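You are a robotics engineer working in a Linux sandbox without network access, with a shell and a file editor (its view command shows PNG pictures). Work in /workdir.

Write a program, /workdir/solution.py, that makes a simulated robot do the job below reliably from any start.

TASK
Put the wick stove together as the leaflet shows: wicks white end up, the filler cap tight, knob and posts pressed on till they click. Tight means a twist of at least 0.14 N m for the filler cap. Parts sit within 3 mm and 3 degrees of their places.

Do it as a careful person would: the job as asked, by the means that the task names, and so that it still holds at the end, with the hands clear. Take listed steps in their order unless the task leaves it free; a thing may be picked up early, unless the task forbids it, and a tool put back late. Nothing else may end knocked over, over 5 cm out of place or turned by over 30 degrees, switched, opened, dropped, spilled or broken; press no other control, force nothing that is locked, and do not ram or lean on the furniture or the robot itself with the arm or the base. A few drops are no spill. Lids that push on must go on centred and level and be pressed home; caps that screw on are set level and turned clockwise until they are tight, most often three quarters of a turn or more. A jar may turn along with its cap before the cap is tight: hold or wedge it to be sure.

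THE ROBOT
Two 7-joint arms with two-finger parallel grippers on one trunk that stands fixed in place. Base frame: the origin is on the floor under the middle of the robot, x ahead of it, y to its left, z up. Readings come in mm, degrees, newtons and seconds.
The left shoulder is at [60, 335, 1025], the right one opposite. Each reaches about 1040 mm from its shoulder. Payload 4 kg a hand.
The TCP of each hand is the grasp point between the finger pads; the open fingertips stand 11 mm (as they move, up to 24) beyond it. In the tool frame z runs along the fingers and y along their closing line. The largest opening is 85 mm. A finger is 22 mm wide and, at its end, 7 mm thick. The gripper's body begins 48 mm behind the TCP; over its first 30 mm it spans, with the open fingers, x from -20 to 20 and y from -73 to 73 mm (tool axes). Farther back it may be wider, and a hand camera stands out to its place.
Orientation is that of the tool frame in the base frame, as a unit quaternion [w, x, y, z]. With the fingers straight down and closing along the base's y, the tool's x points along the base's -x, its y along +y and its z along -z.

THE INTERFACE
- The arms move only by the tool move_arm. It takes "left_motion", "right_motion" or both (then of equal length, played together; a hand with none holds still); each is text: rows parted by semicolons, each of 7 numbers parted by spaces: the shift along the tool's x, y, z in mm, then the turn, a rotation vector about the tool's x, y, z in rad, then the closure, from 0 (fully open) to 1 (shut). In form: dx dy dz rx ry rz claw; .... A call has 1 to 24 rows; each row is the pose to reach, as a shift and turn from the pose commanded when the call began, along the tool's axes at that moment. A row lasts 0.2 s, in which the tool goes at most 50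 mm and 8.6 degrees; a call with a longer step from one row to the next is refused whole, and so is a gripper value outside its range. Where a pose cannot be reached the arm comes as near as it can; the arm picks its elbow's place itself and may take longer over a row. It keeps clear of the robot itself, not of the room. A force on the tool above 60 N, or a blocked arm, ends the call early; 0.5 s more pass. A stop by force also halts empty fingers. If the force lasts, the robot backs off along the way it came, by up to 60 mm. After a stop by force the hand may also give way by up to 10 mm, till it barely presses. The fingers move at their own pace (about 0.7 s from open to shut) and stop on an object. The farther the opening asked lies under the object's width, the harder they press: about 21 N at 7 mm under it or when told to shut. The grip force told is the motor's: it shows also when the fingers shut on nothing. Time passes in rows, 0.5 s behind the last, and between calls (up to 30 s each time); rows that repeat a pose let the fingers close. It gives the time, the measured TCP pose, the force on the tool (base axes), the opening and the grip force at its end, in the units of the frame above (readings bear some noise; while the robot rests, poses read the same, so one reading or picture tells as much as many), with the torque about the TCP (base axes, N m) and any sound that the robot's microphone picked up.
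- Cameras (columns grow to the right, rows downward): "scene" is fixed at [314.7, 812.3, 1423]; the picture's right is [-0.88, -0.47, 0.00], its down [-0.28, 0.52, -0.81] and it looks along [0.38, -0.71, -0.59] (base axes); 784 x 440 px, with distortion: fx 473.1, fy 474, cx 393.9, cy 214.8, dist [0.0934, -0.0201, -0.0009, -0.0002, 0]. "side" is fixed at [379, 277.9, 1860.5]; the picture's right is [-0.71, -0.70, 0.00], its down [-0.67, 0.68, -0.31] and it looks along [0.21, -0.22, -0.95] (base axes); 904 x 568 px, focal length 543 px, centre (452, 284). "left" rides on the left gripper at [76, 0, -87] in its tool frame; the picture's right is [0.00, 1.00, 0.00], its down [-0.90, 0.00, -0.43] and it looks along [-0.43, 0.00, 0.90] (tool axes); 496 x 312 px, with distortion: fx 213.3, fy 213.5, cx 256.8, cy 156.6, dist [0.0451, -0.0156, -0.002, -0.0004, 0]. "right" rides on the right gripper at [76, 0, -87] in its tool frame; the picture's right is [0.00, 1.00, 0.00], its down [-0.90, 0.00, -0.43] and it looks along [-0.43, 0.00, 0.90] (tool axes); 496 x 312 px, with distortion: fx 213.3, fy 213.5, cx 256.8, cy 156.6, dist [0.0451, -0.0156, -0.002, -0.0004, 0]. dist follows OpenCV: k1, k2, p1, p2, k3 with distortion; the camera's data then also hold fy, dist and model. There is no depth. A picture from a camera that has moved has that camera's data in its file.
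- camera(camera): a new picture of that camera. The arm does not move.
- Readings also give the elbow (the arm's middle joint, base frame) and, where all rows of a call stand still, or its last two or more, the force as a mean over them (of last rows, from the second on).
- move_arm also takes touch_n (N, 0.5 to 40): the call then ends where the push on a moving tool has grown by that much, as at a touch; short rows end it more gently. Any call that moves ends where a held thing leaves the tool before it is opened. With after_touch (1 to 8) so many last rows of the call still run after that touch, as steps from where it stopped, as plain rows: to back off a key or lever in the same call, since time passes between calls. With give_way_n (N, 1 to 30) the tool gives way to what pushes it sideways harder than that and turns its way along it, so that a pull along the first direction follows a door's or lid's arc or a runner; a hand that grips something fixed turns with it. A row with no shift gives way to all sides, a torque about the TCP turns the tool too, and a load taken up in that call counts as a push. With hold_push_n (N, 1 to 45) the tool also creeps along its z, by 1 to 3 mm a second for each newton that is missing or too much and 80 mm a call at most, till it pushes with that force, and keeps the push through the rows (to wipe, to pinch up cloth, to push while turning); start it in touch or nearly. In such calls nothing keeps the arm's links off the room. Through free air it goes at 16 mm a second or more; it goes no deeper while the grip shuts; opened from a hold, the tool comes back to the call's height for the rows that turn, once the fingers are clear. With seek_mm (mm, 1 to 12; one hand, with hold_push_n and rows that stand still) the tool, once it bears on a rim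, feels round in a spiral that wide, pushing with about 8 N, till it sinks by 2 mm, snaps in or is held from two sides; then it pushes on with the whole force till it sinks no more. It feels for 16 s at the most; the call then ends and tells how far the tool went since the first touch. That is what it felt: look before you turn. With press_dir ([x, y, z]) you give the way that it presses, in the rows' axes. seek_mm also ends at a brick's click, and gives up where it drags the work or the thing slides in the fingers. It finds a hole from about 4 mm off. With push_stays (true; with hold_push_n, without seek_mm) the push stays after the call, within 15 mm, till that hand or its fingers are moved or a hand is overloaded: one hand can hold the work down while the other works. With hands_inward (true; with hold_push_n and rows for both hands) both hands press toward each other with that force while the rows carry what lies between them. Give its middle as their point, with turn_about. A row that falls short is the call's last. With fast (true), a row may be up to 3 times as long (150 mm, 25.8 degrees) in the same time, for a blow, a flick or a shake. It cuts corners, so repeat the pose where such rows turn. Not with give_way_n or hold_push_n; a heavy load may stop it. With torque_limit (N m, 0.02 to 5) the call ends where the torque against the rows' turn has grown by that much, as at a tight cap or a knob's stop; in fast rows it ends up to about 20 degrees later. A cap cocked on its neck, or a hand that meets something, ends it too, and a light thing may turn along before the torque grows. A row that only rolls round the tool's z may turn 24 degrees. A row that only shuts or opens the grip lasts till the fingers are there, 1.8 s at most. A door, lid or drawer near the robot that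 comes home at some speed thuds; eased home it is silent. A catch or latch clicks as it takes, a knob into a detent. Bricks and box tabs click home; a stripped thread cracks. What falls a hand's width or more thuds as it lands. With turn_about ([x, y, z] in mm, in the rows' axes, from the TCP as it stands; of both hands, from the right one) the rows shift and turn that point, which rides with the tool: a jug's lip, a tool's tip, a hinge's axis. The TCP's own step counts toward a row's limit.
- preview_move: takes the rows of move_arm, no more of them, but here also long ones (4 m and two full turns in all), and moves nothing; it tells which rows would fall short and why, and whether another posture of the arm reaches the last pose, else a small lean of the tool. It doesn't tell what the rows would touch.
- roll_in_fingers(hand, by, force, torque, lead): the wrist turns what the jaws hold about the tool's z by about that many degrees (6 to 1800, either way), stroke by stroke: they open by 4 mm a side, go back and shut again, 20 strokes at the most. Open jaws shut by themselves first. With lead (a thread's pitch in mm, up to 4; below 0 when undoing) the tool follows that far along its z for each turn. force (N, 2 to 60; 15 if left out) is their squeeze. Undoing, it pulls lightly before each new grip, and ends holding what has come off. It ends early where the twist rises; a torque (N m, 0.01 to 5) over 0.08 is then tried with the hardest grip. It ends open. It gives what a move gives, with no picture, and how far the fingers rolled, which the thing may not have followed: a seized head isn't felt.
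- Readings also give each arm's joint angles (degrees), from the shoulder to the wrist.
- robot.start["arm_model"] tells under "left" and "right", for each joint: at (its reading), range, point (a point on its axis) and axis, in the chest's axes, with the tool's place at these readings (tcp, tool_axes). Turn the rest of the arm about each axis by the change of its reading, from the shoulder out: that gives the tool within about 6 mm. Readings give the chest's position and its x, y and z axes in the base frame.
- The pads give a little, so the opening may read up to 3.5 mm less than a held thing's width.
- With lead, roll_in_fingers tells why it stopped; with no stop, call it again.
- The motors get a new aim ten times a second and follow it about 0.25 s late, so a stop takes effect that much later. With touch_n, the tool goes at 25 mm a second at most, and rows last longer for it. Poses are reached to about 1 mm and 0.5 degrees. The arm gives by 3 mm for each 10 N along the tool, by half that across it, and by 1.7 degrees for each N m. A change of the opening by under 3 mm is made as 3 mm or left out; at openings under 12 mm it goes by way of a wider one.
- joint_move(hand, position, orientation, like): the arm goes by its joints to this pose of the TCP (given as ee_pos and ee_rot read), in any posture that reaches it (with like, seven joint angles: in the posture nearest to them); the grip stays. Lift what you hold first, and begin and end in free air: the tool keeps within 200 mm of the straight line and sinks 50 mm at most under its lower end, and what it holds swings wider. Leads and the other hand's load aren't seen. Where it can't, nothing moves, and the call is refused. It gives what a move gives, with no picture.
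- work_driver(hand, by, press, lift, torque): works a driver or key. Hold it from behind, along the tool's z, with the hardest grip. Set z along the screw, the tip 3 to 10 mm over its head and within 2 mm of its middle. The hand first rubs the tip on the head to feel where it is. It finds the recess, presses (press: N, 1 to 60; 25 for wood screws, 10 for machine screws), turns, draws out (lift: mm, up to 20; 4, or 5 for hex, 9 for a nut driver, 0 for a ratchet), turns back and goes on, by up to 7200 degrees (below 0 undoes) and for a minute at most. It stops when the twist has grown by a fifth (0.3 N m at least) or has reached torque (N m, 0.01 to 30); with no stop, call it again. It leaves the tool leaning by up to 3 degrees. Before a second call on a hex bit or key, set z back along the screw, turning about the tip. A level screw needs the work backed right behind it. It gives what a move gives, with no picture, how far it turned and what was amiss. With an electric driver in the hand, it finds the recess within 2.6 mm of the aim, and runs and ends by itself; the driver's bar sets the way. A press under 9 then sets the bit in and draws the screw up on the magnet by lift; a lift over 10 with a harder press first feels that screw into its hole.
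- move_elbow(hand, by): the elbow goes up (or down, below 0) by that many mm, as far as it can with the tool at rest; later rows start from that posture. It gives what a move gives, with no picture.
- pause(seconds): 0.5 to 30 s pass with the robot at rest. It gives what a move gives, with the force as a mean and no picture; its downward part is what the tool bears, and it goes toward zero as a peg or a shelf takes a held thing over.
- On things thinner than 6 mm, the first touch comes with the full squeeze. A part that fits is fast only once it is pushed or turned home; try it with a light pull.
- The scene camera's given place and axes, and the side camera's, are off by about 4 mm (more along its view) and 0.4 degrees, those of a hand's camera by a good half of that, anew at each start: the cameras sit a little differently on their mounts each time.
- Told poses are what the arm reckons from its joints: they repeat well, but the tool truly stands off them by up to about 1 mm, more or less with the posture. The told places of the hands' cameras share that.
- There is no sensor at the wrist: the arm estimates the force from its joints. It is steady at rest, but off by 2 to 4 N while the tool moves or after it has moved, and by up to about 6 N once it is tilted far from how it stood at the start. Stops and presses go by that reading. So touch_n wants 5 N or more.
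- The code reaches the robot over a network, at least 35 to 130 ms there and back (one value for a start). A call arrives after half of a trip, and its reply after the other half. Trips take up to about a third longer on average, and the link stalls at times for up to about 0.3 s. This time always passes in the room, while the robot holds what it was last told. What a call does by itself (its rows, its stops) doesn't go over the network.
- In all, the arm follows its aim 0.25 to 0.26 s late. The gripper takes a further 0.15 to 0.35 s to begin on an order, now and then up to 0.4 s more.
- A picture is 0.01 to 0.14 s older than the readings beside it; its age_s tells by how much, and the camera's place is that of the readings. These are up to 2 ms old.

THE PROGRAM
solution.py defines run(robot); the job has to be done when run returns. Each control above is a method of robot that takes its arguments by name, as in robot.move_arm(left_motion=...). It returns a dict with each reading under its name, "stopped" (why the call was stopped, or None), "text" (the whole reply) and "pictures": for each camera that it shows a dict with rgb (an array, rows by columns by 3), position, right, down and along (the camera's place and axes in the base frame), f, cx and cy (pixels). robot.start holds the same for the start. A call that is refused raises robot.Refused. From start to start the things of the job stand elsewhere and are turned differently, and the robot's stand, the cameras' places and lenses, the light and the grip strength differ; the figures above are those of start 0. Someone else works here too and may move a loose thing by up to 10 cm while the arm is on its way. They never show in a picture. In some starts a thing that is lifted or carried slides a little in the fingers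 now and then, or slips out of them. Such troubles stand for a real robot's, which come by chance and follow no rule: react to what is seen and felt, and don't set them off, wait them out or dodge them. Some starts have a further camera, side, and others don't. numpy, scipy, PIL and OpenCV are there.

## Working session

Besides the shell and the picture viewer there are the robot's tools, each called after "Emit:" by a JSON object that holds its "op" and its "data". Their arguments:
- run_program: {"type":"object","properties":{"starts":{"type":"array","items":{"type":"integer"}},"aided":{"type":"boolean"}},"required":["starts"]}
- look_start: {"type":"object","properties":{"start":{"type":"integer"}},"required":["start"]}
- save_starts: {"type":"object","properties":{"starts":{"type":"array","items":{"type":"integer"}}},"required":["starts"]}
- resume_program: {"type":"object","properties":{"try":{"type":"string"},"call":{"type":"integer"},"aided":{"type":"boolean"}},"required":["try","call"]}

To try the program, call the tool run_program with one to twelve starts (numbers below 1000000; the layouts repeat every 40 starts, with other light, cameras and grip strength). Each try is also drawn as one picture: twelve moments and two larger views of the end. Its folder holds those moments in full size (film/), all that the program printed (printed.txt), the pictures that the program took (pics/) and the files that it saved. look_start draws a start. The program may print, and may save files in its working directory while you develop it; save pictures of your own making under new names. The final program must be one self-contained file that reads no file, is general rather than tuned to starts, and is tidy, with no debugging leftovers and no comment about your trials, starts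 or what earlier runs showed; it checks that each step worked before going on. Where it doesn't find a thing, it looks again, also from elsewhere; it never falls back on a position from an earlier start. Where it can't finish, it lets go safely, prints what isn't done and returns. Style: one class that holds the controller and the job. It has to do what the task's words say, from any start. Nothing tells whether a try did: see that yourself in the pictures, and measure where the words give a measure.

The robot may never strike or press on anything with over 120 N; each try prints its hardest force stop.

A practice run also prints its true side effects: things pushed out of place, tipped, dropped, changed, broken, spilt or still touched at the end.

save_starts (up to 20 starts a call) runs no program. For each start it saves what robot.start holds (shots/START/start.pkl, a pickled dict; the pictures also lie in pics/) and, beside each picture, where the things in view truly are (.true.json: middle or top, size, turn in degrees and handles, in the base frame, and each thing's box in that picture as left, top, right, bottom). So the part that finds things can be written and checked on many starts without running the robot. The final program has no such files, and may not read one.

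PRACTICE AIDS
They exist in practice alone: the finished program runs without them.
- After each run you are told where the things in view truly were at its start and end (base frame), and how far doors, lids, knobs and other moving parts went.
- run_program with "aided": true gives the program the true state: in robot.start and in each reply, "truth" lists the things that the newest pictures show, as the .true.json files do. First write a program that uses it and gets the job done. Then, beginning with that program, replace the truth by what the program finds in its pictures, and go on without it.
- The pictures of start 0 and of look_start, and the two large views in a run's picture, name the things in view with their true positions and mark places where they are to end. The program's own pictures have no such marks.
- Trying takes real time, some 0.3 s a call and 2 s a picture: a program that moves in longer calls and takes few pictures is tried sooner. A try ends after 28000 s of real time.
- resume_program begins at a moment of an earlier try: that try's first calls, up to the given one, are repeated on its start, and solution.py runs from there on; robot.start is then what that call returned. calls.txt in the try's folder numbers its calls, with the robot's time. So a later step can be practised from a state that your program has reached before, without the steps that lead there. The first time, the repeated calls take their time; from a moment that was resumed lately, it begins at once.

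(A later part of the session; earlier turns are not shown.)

Emit:
{"op": "run_program", "data": {"starts": [163,164,165,166,167,168,169,170], "aided": true}}

```text
start 163: the program ran to its end; ended at 1456 s after 686 calls; force stops 0; side effects: none; picture: runs/033_start163/film.png
truly, at the start (base frame, mm): stove wick middle [484.0, 270.0, 774.0], turned -90.0 degrees; stove wick middle [484.0, 234.0, 774.0], turned -90.0 degrees; stove wick middle [484.0, 198.0, 774.0], turned -90.0 degrees; stove wick middle [484.0, 162.0, 774.0], turned -90.0 degrees; stove wick middle [524.0, 270.0, 774.0], turned -90.0 degrees; stove wick middle [524.0, 234.0, 774.0], turned -90.0 degrees; stove wick middle [524.0, 198.0, 774.0], turned -90.0 degrees; stove wick middle [524.0, 162.0, 774.0], turned -90.0 degrees; inner chimney middle [568.0, -479.0, 778.0], turned -125.0 degrees; outer chimney middle [778.0, -278.0, 787.0], turned -9.0 degrees; heat shield middle [702.0, -435.0, 794.0], turned 79.0 degrees; flame spreader middle [487.0, -68.0, 755.0], turned -153.0 degrees; pan support middle [707.0, 331.0, 752.0], turned 134.0 degrees; filler cap middle [524.0, 363.0, 750.0], turned -51.0 degrees; wick knob middle [501.0, 23.0, 750.0], turned 11.0 degrees; support post middle [604.0, -330.0, 824.0], turned -90.0 degrees
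truly, at the end (base frame, mm): stove wick middle [699.0, -35.0, 836.0], turned -59.0 degrees; stove wick middle [650.0, -55.0, 836.0], turned -117.0 degrees; stove wick middle [629.0, -5.0, 836.0], turned -160.0 degrees; stove wick middle [679.0, 15.0, 836.0], turned -149.0 degrees; stove wick middle [679.0, -55.0, 836.0], turned -172.0 degrees; stove wick middle [629.0, -35.0, 836.0], turned -65.0 degrees; stove wick middle [650.0, 15.0, 836.0], turned -143.0 degrees; stove wick middle [700.0, -6.0, 836.0], turned -145.0 degrees; inner chimney middle [665.0, -20.0, 891.0], turned -21.0 degrees; outer chimney middle [664.0, -20.0, 894.0], turned 9.0 degrees; heat shield middle [664.0, -19.0, 901.0], turned 167.0 degrees; flame spreader middle [665.0, -20.0, 940.0], turned -88.0 degrees; pan support middle [665.0, -20.0, 969.0], turned 150.0 degrees; filler cap middle [616.0, 63.0, 834.0], turned -143.0 degrees; wick knob middle [616.0, -103.0, 839.0], turned 30.0 degrees; support post middle [709.0, 58.0, 887.0], turned 86.0 degrees
heat shield: it slipped out of the fingers.
heat shield: it sits askew.
The stove is put together.

start 164: the program ran to its end; ended at 1432 s after 664 calls; force stops 0; side effects: none; picture: runs/033_start164/film.png
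truly, at the start (base frame, mm): stove wick middle [434.0, 320.0, 774.0], turned -90.0 degrees; stove wick middle [434.0, 284.0, 774.0], turned -90.0 degrees; stove wick middle [434.0, 248.0, 774.0], turned -90.0 degrees; stove wick middle [434.0, 212.0, 774.0], turned -90.0 degrees; stove wick middle [474.0, 320.0, 774.0], turned -90.0 degrees; stove wick middle [474.0, 284.0, 774.0], turned -90.0 degrees; stove wick middle [474.0, 248.0, 774.0], turned -90.0 degrees; stove wick middle [474.0, 212.0, 774.0], turned -90.0 degrees; inner chimney middle [567.0, -195.0, 784.0], turned -95.0 degrees; outer chimney middle [782.0, -176.0, 782.0], turned -1.0 degrees; heat shield middle [669.0, -315.0, 794.0], turned -90.0 degrees; flame spreader middle [403.0, -38.0, 755.0], turned -174.0 degrees; pan support middle [643.0, 332.0, 752.0], turned 19.0 degrees; filler cap middle [417.0, 396.0, 750.0], turned 77.0 degrees; wick knob middle [432.0, 24.0, 750.0], turned 110.0 degrees; support post middle [554.0, -280.0, 824.0], turned -90.0 degrees
truly, at the end (base frame, mm): stove wick middle [649.0, 15.0, 836.0], turned -72.0 degrees; stove wick middle [600.0, -5.0, 836.0], turned -144.0 degrees; stove wick middle [579.0, 44.0, 836.0], turned -144.0 degrees; stove wick middle [628.0, 65.0, 836.0], turned -175.0 degrees; stove wick middle [629.0, -5.0, 836.0], turned -87.0 degrees; stove wick middle [579.0, 15.0, 836.0], turned -91.0 degrees; stove wick middle [600.0, 65.0, 836.0], turned -93.0 degrees; stove wick middle [649.0, 45.0, 836.0], turned -133.0 degrees; inner chimney middle [615.0, 30.0, 891.0], turned -2.0 degrees; outer chimney middle [614.0, 31.0, 894.0], turned -19.0 degrees; heat shield middle [615.0, 30.0, 901.0], turned -136.0 degrees; flame spreader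 middle [615.0, 29.0, 940.0], turned -168.0 degrees; pan support middle [614.0, 30.0, 969.0], turned 30.0 degrees; filler cap middle [566.0, 113.0, 834.0], turned -19.0 degrees; wick knob middle [566.0, -53.0, 839.0], turned -6.0 degrees; support post middle [659.0, 108.0, 887.0], turned 2.0 degrees
wick: it isn't in its hole.
wick: it isn't in its hole.
wick: it isn't where it seemed to be.
The stove is put together.

start 165: the program ran to its end; ended at 1371 s after 640 calls; force stops 0; side effects: none; picture: runs/033_start165/film.png
truly, at the start (base frame, mm): stove wick middle [434.0, 420.0, 774.0], turned -90.0 degrees; stove wick middle [434.0, 384.0, 774.0], turned -90.0 degrees; stove wick middle [434.0, 348.0, 774.0], turned -90.0 degrees; stove wick middle [434.0, 312.0, 774.0], turned -90.0 degrees; stove wick middle [474.0, 420.0, 774.0], turned -90.0 degrees; stove wick middle [474.0, 384.0, 774.0], turned -90.0 degrees; stove wick middle [474.0, 348.0, 774.0], turned -90.0 degrees; stove wick middle [474.0, 312.0, 774.0], turned -90.0 degrees; inner chimney middle [516.0, -48.0, 784.0], turned -6.0 degrees; outer chimney middle [708.0, -76.0, 787.0], turned -17.0 degrees; heat shield middle [669.0, -215.0, 794.0], turned -90.0 degrees; flame spreader middle [424.0, -178.0, 755.0], turned -95.0 degrees; pan support middle [646.0, 488.0, 752.0], turned 143.0 degrees; filler cap middle [445.0, 467.0, 750.0], turned -84.0 degrees; wick knob middle [427.0, -310.0, 743.0], turned -176.0 degrees; support post middle [554.0, -180.0, 824.0], turned -90.0 degrees
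truly, at the end (base frame, mm): stove wick middle [649.0, 116.0, 836.0], turned 5.0 degrees; stove wick middle [600.0, 95.0, 836.0], turned 150.0 degrees; stove wick middle [580.0, 145.0, 836.0], turned -30.0 degrees; stove wick middle [629.0, 165.0, 836.0], turned -71.0 degrees; stove wick middle [629.0, 95.0, 836.0], turned -106.0 degrees; stove wick middle [580.0, 115.0, 836.0], turned 137.0 degrees; stove wick middle [600.0, 165.0, 836.0], turned -112.0 degrees; stove wick middle [649.0, 144.0, 836.0], turned 14.0 degrees; inner chimney middle [614.0, 130.0, 891.0], turned -19.0 degrees; outer chimney middle [615.0, 130.0, 894.0], turned 3.0 degrees; heat shield middle [613.0, 130.0, 901.0], turned 21.0 degrees; flame spreader middle [614.0, 131.0, 940.0], turned -18.0 degrees; pan support middle [614.0, 130.0, 969.0], turned 30.0 degrees; filler cap middle [566.0, 213.0, 834.0], turned 128.0 degrees; wick knob middle [566.0, 47.0, 839.0], turned 37.0 degrees; support post middle [659.0, 208.0, 887.0], turned 13.0 degrees
The stove is put together.

start 166: the program ran to its end; ended at 1390 s after 641 calls; force stops 0; side effects: none; picture: runs/033_start166/film.png
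truly, at the start (base frame, mm): stove wick middle [484.0, 370.0, 774.0], turned -90.0 degrees; stove wick middle [484.0, 334.0, 774.0], turned -90.0 degrees; stove wick middle [484.0, 298.0, 774.0], turned -90.0 degrees; stove wick middle [484.0, 262.0, 774.0], turned -90.0 degrees; stove wick middle [524.0, 370.0, 774.0], turned -90.0 degrees; stove wick middle [524.0, 334.0, 774.0], turned -90.0 degrees; stove wick middle [524.0, 298.0, 774.0], turned -90.0 degrees; stove wick middle [524.0, 262.0, 774.0], turned -90.0 degrees; inner chimney middle [544.0, -113.0, 784.0], turned 0.0 degrees; outer chimney middle [819.0, -110.0, 784.0], turned 11.0 degrees; heat shield middle [701.0, -325.0, 794.0], turned -83.0 degrees; flame spreader middle [468.0, -283.0, 755.0], turned -155.0 degrees; pan support middle [693.0, 431.0, 752.0], turned -109.0 degrees; filler cap middle [439.0, 518.0, 744.0], turned -107.0 degrees; wick knob middle [628.0, -69.0, 750.0], turned -19.0 degrees; support post middle [604.0, -230.0, 824.0], turned -90.0 degrees
truly, at the end (base frame, mm): stove wick middle [700.0, 65.0, 836.0], turned 158.0 degrees; stove wick middle [650.0, 45.0, 836.0], turned -177.0 degrees; stove wick middle [629.0, 94.0, 836.0], turned -120.0 degrees; stove wick middle [679.0, 115.0, 836.0], turned 150.0 degrees; stove wick middle [679.0, 45.0, 836.0], turned 156.0 degrees; stove wick middle [629.0, 65.0, 836.0], turned -7.0 degrees; stove wick middle [650.0, 115.0, 836.0], turned -114.0 degrees; stove wick middle [699.0, 94.0, 836.0], turned -145.0 degrees; inner chimney middle [664.0, 80.0, 891.0], turned 77.0 degrees; outer chimney middle [664.0, 80.0, 894.0], turned 44.0 degrees; heat shield middle [665.0, 81.0, 901.0], turned 10.0 degrees; flame spreader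 middle [665.0, 80.0, 940.0], turned -91.0 degrees; pan support middle [664.0, 81.0, 969.0], turned 150.0 degrees; filler cap middle [616.0, 163.0, 834.0], turned 54.0 degrees; wick knob middle [616.0, -3.0, 839.0], turned -1.0 degrees; support post middle [709.0, 158.0, 887.0], turned -99.0 degrees
The stove is put together.

start 167: the program ran to its end; ended at 1445 s after 675 calls; force stops 0; side effects: none; picture: runs/033_start167/film.png
truly, at the start (base frame, mm): stove wick middle [534.0, 420.0, 774.0], turned -90.0 degrees; stove wick middle [534.0, 384.0, 774.0], turned -90.0 degrees; stove wick middle [534.0, 348.0, 774.0], turned -90.0 degrees; stove wick middle [534.0, 312.0, 774.0], turned -90.0 degrees; stove wick middle [574.0, 420.0, 774.0], turned -90.0 degrees; stove wick middle [574.0, 384.0, 774.0], turned -90.0 degrees; stove wick middle [574.0, 348.0, 774.0], turned -90.0 degrees; stove wick middle [574.0, 312.0, 774.0], turned -90.0 degrees; inner chimney middle [623.0, -91.0, 784.0], turned -18.0 degrees; outer chimney middle [784.0, -70.0, 787.0], turned -90.0 degrees; heat shield middle [752.0, -222.0, 794.0], turned 100.0 degrees; flame spreader middle [496.0, 62.0, 755.0], turned -116.0 degrees; pan support middle [765.0, 400.0, 752.0], turned 165.0 degrees; filler cap middle [583.0, 574.0, 744.0], turned 179.0 degrees; wick knob middle [614.0, -310.0, 745.0], turned -99.0 degrees; support post middle [654.0, -180.0, 824.0], turned -90.0 degrees
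truly, at the end (base frame, mm): stove wick middle [750.0, 115.0, 836.0], turned -159.0 degrees; stove wick middle [700.0, 95.0, 836.0], turned -61.0 degrees; stove wick middle [679.0, 145.0, 836.0], turned -146.0 degrees; stove wick middle [729.0, 165.0, 836.0], turned 154.0 degrees; stove wick middle [729.0, 95.0, 836.0], turned -57.0 degrees; stove wick middle [680.0, 116.0, 836.0], turned -56.0 degrees; stove wick middle [700.0, 165.0, 836.0], turned 169.0 degrees; stove wick middle [750.0, 144.0, 836.0], turned 175.0 degrees; inner chimney middle [715.0, 130.0, 891.0], turned 10.0 degrees; outer chimney middle [715.0, 130.0, 894.0], turned -43.0 degrees; heat shield middle [714.0, 131.0, 901.0], turned 172.0 degrees; flame spreader middle [715.0, 130.0, 940.0], turned -38.0 degrees; pan support middle [715.0, 130.0, 969.0], turned 150.0 degrees; filler cap middle [667.0, 213.0, 834.0], turned 23.0 degrees; wick knob middle [666.0, 47.0, 839.0], turned 4.0 degrees; support post middle [760.0, 208.0, 887.0], turned -82.0 degrees
heat shield: it doesn't sit on its seat.
The stove is put together.

start 168: the program ran to its end; ended at 1325 s after 625 calls; force stops 0; side effects: none; picture: runs/033_start168/film.png
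truly, at the start (base frame, mm): stove wick middle [434.0, 220.0, 774.0], turned -90.0 degrees; stove wick middle [434.0, 184.0, 774.0], turned -90.0 degrees; stove wick middle [434.0, 148.0, 774.0], turned -90.0 degrees; stove wick middle [434.0, 112.0, 774.0], turned -90.0 degrees; stove wick middle [474.0, 220.0, 774.0], turned -90.0 degrees; stove wick middle [474.0, 184.0, 774.0], turned -90.0 degrees; stove wick middle [474.0, 148.0, 774.0], turned -90.0 degrees; stove wick middle [474.0, 112.0, 774.0], turned -90.0 degrees; inner chimney middle [492.0, -373.0, 784.0], turned 68.0 degrees; outer chimney middle [647.0, -268.0, 787.0], turned -53.0 degrees; heat shield middle [669.0, -415.0, 794.0], turned -90.0 degrees; flame spreader middle [467.0, -468.0, 755.0], turned 41.0 degrees; pan support middle [664.0, 244.0, 752.0], turned 167.0 degrees; filler cap middle [401.0, 370.0, 745.0], turned -32.0 degrees; wick knob middle [442.0, 49.0, 750.0], turned -169.0 degrees; support post middle [554.0, -380.0, 824.0], turned -90.0 degrees
truly, at the end (base frame, mm): stove wick middle [649.0, -85.0, 836.0], turned 161.0 degrees; stove wick middle [600.0, -105.0, 836.0], turned -134.0 degrees; stove wick middle [579.0, -55.0, 836.0], turned -154.0 degrees; stove wick middle [629.0, -34.0, 836.0], turned -131.0 degrees; stove wick middle [629.0, -105.0, 836.0], turned -91.0 degrees; stove wick middle [579.0, -85.0, 836.0], turned 152.0 degrees; stove wick middle [600.0, -35.0, 836.0], turned 142.0 degrees; stove wick middle [649.0, -56.0, 836.0], turned -162.0 degrees; inner chimney middle [615.0, -70.0, 891.0], turned 134.0 degrees; outer chimney middle [614.0, -70.0, 894.0], turned 48.0 degrees; heat shield middle [614.0, -71.0, 901.0], turned -103.0 degrees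; flame spreader middle [615.0, -69.0, 940.0], turned 118.0 degrees; pan support middle [615.0, -69.0, 969.0], turned 30.0 degrees; filler cap middle [566.0, 13.0, 834.0], turned 155.0 degrees; wick knob middle [566.0, -153.0, 839.0], turned -164.0 degrees; support post middle [659.0, 8.0, 887.0], turned 26.0 degrees
The stove is put together.

start 169: the program ran to its end; ended at 1518 s after 674 calls; force stops 0; side effects: none; picture: runs/033_start169/film.png
truly, at the start (base frame, mm): stove wick middle [484.0, 420.0, 774.0], turned -90.0 degrees; stove wick middle [484.0, 384.0, 774.0], turned -90.0 degrees; stove wick middle [484.0, 348.0, 774.0], turned -90.0 degrees; stove wick middle [484.0, 312.0, 774.0], turned -90.0 degrees; stove wick middle [524.0, 420.0, 774.0], turned -90.0 degrees; stove wick middle [524.0, 384.0, 774.0], turned -90.0 degrees; stove wick middle [524.0, 348.0, 774.0], turned -90.0 degrees; stove wick middle [524.0, 312.0, 774.0], turned -90.0 degrees; inner chimney middle [572.0, -91.0, 784.0], turned -139.0 degrees; outer chimney middle [829.0, -59.0, 783.0], turned -97.0 degrees; heat shield middle [719.0, -215.0, 794.0], turned -90.0 degrees; flame spreader middle [477.0, -197.0, 755.0], turned 59.0 degrees; pan support middle [666.0, 469.0, 752.0], turned 93.0 degrees; filler cap middle [427.0, 594.0, 738.0], turned 130.0 degrees; wick knob middle [426.0, -83.0, 745.0], turned -62.0 degrees; support post middle [604.0, -180.0, 824.0], turned -90.0 degrees
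truly, at the end (base frame, mm): stove wick middle [700.0, 116.0, 836.0], turned -59.0 degrees; stove wick middle [650.0, 95.0, 836.0], turned 126.0 degrees; stove wick middle [629.0, 145.0, 836.0], turned -114.0 degrees; stove wick middle [679.0, 165.0, 836.0], turned -127.0 degrees; stove wick middle [679.0, 96.0, 836.0], turned -82.0 degrees; stove wick middle [629.0, 115.0, 836.0], turned 42.0 degrees; stove wick middle [650.0, 166.0, 836.0], turned 35.0 degrees; stove wick middle [700.0, 145.0, 836.0], turned -155.0 degrees; inner chimney middle [665.0, 131.0, 891.0], turned -74.0 degrees; outer chimney middle [664.0, 130.0, 894.0], turned -89.0 degrees; heat shield middle [665.0, 132.0, 901.0], turned 2.0 degrees; flame spreader middle [664.0, 132.0, 940.0], turned 139.0 degrees; pan support middle [664.0, 131.0, 969.0], turned 30.0 degrees; filler cap middle [616.0, 213.0, 834.0], turned 98.0 degrees; wick knob middle [617.0, 47.0, 839.0], turned -155.0 degrees; support post middle [709.0, 208.0, 887.0], turned 5.0 degrees
The stove is put together.

start 170: the program ran to its end; ended at 1429 s after 663 calls; force stops 0; side effects: none; picture: runs/033_start170/film.png
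truly, at the start (base frame, mm): stove wick middle [384.0, 270.0, 774.0], turned -90.0 degrees; stove wick middle [384.0, 234.0, 774.0], turned -90.0 degrees; stove wick middle [384.0, 198.0, 774.0], turned -90.0 degrees; stove wick middle [384.0, 162.0, 774.0], turned -90.0 degrees; stove wick middle [424.0, 270.0, 774.0], turned -90.0 degrees; stove wick middle [424.0, 234.0, 774.0], turned -90.0 degrees; stove wick middle [424.0, 198.0, 774.0], turned -90.0 degrees; stove wick middle [424.0, 162.0, 774.0], turned -90.0 degrees; inner chimney middle [450.0, -434.0, 784.0], turned 175.0 degrees; outer chimney middle [657.0, -214.0, 787.0], turned -1.0 degrees; heat shield middle [595.0, -422.0, 794.0], turned 98.0 degrees; flame spreader middle [431.0, -292.0, 755.0], turned -54.0 degrees; pan support middle [615.0, 261.0, 752.0], turned -16.0 degrees; filler cap middle [443.0, 391.0, 750.0], turned 43.0 degrees; wick knob middle [558.0, -224.0, 750.0], turned -92.0 degrees; support post middle [504.0, -330.0, 824.0], turned -90.0 degrees
truly, at the end (base frame, mm): stove wick middle [599.0, -34.0, 836.0], turned -95.0 degrees; stove wick middle [550.0, -55.0, 836.0], turned -81.0 degrees; stove wick middle [529.0, -6.0, 836.0], turned -36.0 degrees; stove wick middle [578.0, 15.0, 836.0], turned -131.0 degrees; stove wick middle [578.0, -55.0, 836.0], turned -86.0 degrees; stove wick middle [529.0, -35.0, 836.0], turned -126.0 degrees; stove wick middle [550.0, 15.0, 836.0], turned 139.0 degrees; stove wick middle [599.0, -6.0, 836.0], turned -162.0 degrees; inner chimney middle [564.0, -20.0, 891.0], turned -169.0 degrees; outer chimney middle [565.0, -20.0, 894.0], turned -11.0 degrees; heat shield middle [564.0, -20.0, 901.0], turned -146.0 degrees; flame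 spreader middle [565.0, -19.0, 940.0], turned -96.0 degrees; pan support middle [565.0, -19.0, 969.0], turned 30.0 degrees; filler cap middle [516.0, 63.0, 834.0], turned -58.0 degrees; wick knob middle [516.0, -103.0, 839.0], turned -74.0 degrees; support post middle [609.0, 58.0, 887.0], turned 6.0 degrees
filler cap: it is no longer in its place.
The stove is put together.
```

```bash
cd /workdir; for s in 164 163 167 170; do echo == $s; grep -B5 -A4 "TROUBLE" runs/033_start$s/log.txt | cut -c1-140; done; grep "inspect" runs/033_start164/log.txt | cut -c1-60
```

```text
== 164
324/69  pick ev0.41 moved[-0.4 -0.2 -0.3] w7.9 f33.6 err[-0.9 -0.2  0.2] T0/0
329/70    sight hold[-1.3 -0.   0.7]r[ 0.  -1.5 -0. ] err[-0.9 -0.5  0.1] T1/1
332/71   register [-0.8  0.1 -0.4]r[-0.   0.1 -0.2] err[-1.2 -0.  -0.8] T0/2
335/71    tap False z70.8 F[2.3, 1.4, 1.3]
338/72  confirm ev0.45 misfit0.10 err[ 0.3 -0.7  0.3] T0/0
342/74 TROUBLE bring>inspect it isn't in its hole {'ev': 0.18, 's': 0.34}
346/76   find_in_holes True {'ev': 0.04, 's': 0.34}
346/76  locate wick [-14.8 -35.2  93.8] T1 {'ev': 0.04, 's': 0.34} err[-0.2 -0.4  0.3] T1/0
346/76  plan_fitting wick left c1.4 w7.6/23.6 pitch15 at[ 3.8  1.  69.6] drop10
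352/77  pick ev0.45 moved[-0.1 -0.2 -0. ] w7.9 f33.7 err[-0.8 -0.2  0.5] T1/0
--
377/83  pick ev0.56 moved[ 0.4 -0.4 -0.1] w7.9 f33.7 err[-0.5 -0.3  0.4] T0/0
382/84    sight hold[-1.9 -0.1  1.1]r[ 0.1 -2.1 -0. ] err[-0.5 -0.8 -0.2] T2/0
385/85   register [-0.4 -0.8 -0.4]r[0. 0. 0.] err[-0.3 -0.8 -0.1] T0/2
388/85    tap False z79.8 F[1.1, -2.0, 0.4]
391/86  confirm ev0.13 misfit0.05 err[-0.2  0.4  0.4] T0/0
395/88 TROUBLE bring>inspect it isn't in its hole {'ev': 0.13, 's': 0.34}
399/90   find_in_holes False {'ev': 0.13, 's': 0.34}
422/100 TROUBLE bring>locate it isn't where it seemed to be {'ev': 0.13, 's': 0.17}
426/102   find_in_holes True {'ev': 0.27, 's': 0.17}
426/102  locate wick [ 35.4 -14.2  93.8] T1 {'ev': 0.27, 's': 0.17} err[0.  0.6 0.3] T1/0
430/104  locate inner chimney [ -46.9 -225.1   43.2] T1 {'ev': 0.27, 's': 0.4} err[-0.2 -0.3  1.7] T1/0
430/104  plan_fitting inner chimney right c0.6 w58/74 pitch15 at[-0.8 -1.4 76. ] drop0
== 163
480/110  inspect {'ev': 0.22, 's': 0.47} misfit0.35 err[ 0.2 -0.3 -1. ] T0/0
484/112  locate heat shield [  38.  -415.    52.7] T0 {'ev': 0.22, 's': 0.37} err[-0.3 -0.9  1.8] T0/0
484/112  plan_fitting heat shield right c1.4 w2/18 pitch15 at[-41.7  47.9 115.4] drop0
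489/113  pick ev0.25 moved[-0.1  0.1 -1.7] w3.0 f22.5 err[-0.1 -0.7  0.1] T0/0
490/113    ! ['stopped in row 5 (right hand): the held thing left the tool']
490/113 TROUBLE bring>insert>travel it slipped out of the fingers {'ev': 0.25, 's': 0.37}
515/123  locate heat shield [  31.  -415.6   52.5] T0 {'ev': 0.25, 's': 0.34} err[-0.2 -0.3  1.6] T0/0 cpu18
515/123  plan_fitting heat shield right c1.4 w2/18 pitch15 at[ 27.9 -57.1 115.4] drop0
522/124  pick ev0.27 moved[-0.2  0.2 -1.7] w2.3 f21.1 err[-0.3 -0.5 -0.1] T0/0
526/125    sight hold[4.7 3.5 8.2]r[-2.   3.5 -0.4] err[ 0.5 -0.2  0.3] T4/4
530/126    sight hold[-0.6  2.   0.7]r[-1.   0.1 -0.4] err[-0.3 -1.  -0.9] T1/1
530/126   register [ 0.3  0.1 -0.1]r[-0.1 -0.1 -0.1] err[-0.3 -1.  -0.9] T1/1
532/126    tap True z108.3 F[-0.4, 0.8, 1.7]
535/127  confirm ev0.18 misfit1.11 err[-1.  -2.4 -1.4] T1/5
539/129 TROUBLE bring>inspect it sits askew {'ev': 0.18, 's': 0.38}
543/131  locate heat shield [  1.5   2.5 162.9] T5 {'ev': 0.18, 's': 0.37} err[ 0.3 -0.3 -1. ] T5/5
543/131  plan_fitting heat shield right c1.7 w2/18 pitch15 at[ 41.7  47.9 115.4] drop0
548/132  pick ev0.24 moved[0.1 0.3 0.1] w2.7 f22.2 err[ 0.3 -0.4 -0.9] T6/5
552/133    sight hold[ 1.  -0.1 -0.6]r[ 0.1  0.3 -0. ] err[ 0.7  0.1 -0.5] T1/1
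== 167
506/115    sight hold[-0.4 -0.3  0. ]r[ 0.  -0.   0.1] err[-0.4  0.3 -1.6] T0/1
506/115   register [-0.3  0.6 -0.1]r[0.1 0.  0. ] err[-0.4  0.3 -1.6] T0/1
508/115    tap True z103.6 F[0.1, 0.3, 1.0]
511/116  confirm ev0.26 misfit1.08 err[-0.5  0.3 -0.2] T1/0
519/118  inspect {'ev': 0.26, 's': 0.48} misfit0.36 err[-0.3  0.9 -0.2] T1/0
519/118 TROUBLE secure it doesn't sit on its seat {'ev': 0.26, 's': 0.48}
527/120  locate heat shield [  0.    1.  156.1] T1 {'ev': 0.26, 's': 0.47} err[ 0.   1.  -0.1] T1/0
527/120  plan_fitting heat shield left c2.7 w2/18 pitch15 at[ 63.4   1.9 120.6] drop0
535/121  pick ev0.19 moved[-0.3 -0.2 -0.1] w2.8 f26.6 err[-0.4  0.9 -0.2] T1/0
539/122    sight hold[3.4 1.2 2. ]r[-0.8  0.8  0.5] err[-2.5  2.9  0.8] T1/1
== 170
60/17    ! ['heard: snap']
60/17  press True F[-5.4, -3.3, 23.4]
64/18  confirm ev0.51 misfit0.12 err[ 0.1  0.9 -0.1] T0/0
82/22  locate filler cap [-121.3  409.9    8.1] T0 {'ev': 0.51, 's': 0.39} err[-0.1 -0.2  0.9] T0/0 cpu6
82/22  plan_fitting filler cap left c1.1 w30/46 pitch0 at[-0.   0.  28.9] drop0
86/23 TROUBLE bring>pick it is no longer in its place {'ev': 0.01, 's': 0.39}
123/35  locate filler cap [-168.7  363.7    8.2] T0 {'ev': 0.01, 's': 0.44} err[-0.6 -0.2  0.9] T0/0 cpu44
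123/35  plan_fitting filler cap left c1.1 w30/46 pitch15 at[ 5.   1.3 28.3] drop0
130/36  pick ev0.12 moved[ 0.1 -0.1 -1. ] w29.2 f23.0 err[-1.  -0.4 -0.1] T1/0
134/37    sight hold[-0.   0.   0.2]r[-0.   0.9  0. ] err[-1.1 -0.4 -0.4] T1/2
219/44  inspect {'ev': 0.38, 's': 0.34}
242/50  inspect {'ev': 0.31, 's': 0.34}
269/56  inspect {'ev': 0.38, 's': 0.34}
293/62  inspect {'ev': 0.34, 's': 0.34}
318/68  inspect {'ev': 0.38, 's': 0.34}
342/74 TROUBLE bring>inspect it isn't in its hole {'ev': 0.1
370/82  inspect {'ev': 0.24, 's': 0.34}
395/88 TROUBLE bring>inspect it isn't in its hole {'ev': 0.1
453/110  inspect {'ev': 0.27, 's': 0.43} misfit0.58 err[ 0.4
485/118  inspect {'ev': 0.29, 's': 0.34} misfit0.31 err[-0.2
519/126  inspect {'ev': 0.23, 's': 0.47} misfit0.51 err[ 0.6
548/134  inspect {'ev': 0.2, 's': 0.4} misfit0.58 err[-0.4 -
662/164  inspect {'ev': 0.32, 's': 0.42} misfit0.22 err[-0.9
```

```bash
cd /workdir; ls; wc -l src/*; cat build.sh
```

```text
a1.py
a2.py
a3.py
a4.py
base.py
base2.py
both.sh
build.sh
cal0.pkl
cal10.pkl
cal17.pkl
collect.py
dev.py
e1.py
ed.py
geo.py
h_dev.py
h_drop.py
ims.py
lib.py
m1.py
m2.py
m3.py
m4.py
m5.py
m6.py
m7.py
m8.py
meas.py
mont.py
pics
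q1.py
q10.py
q11.py
q12.py
q13.py
q14.py
q2.py
q3.py
q4.py
q5.py
q6.py
q7.py
q8.py
q9.py
runs
rv.py
shots
solution.py
src
start0
stove17.pkl
t1.py
t2.py
t3.py
v
w1.py
w10.py
w11.py
w12.py
w13.py
w14.py
w15.py
w16.py
w17.py
w18.py
w19.py
w2.py
w3.py
w4.py
w5.py
w6.py
w7.py
w8.py
w9.py
x1.py
x2.py
x3.py
x4.py
x5.py
x6.py
x7.py
y1.py
y2.py
y3.py
y4.py
z1.py
z10.py
z11.py
z12.py
z13.py
z14.py
z2.py
z3.py
z4.py
z5.py
z6.py
z7.py
z8.py
z9.py
  161 src/a_geo.py
  168 src/b_models.py
   58 src/c_robot.py
  144 src/d_views.py
  327 src/e_search.py
  239 src/f_plan.py
  647 src/g_job.py
 1744 total
#!/bin/sh
cd /workdir
if [ "$1" = final ]; then cat src/*.py > solution.py; elif [ "$1" = drop ]; then cat src/*.py h_dev.py h_drop.py > solution.py; else cat src/*.py h_dev.py > solution.py; fi
python -c "import ast;ast.parse(open('solution.py').read())" && wc -l solution.py
```

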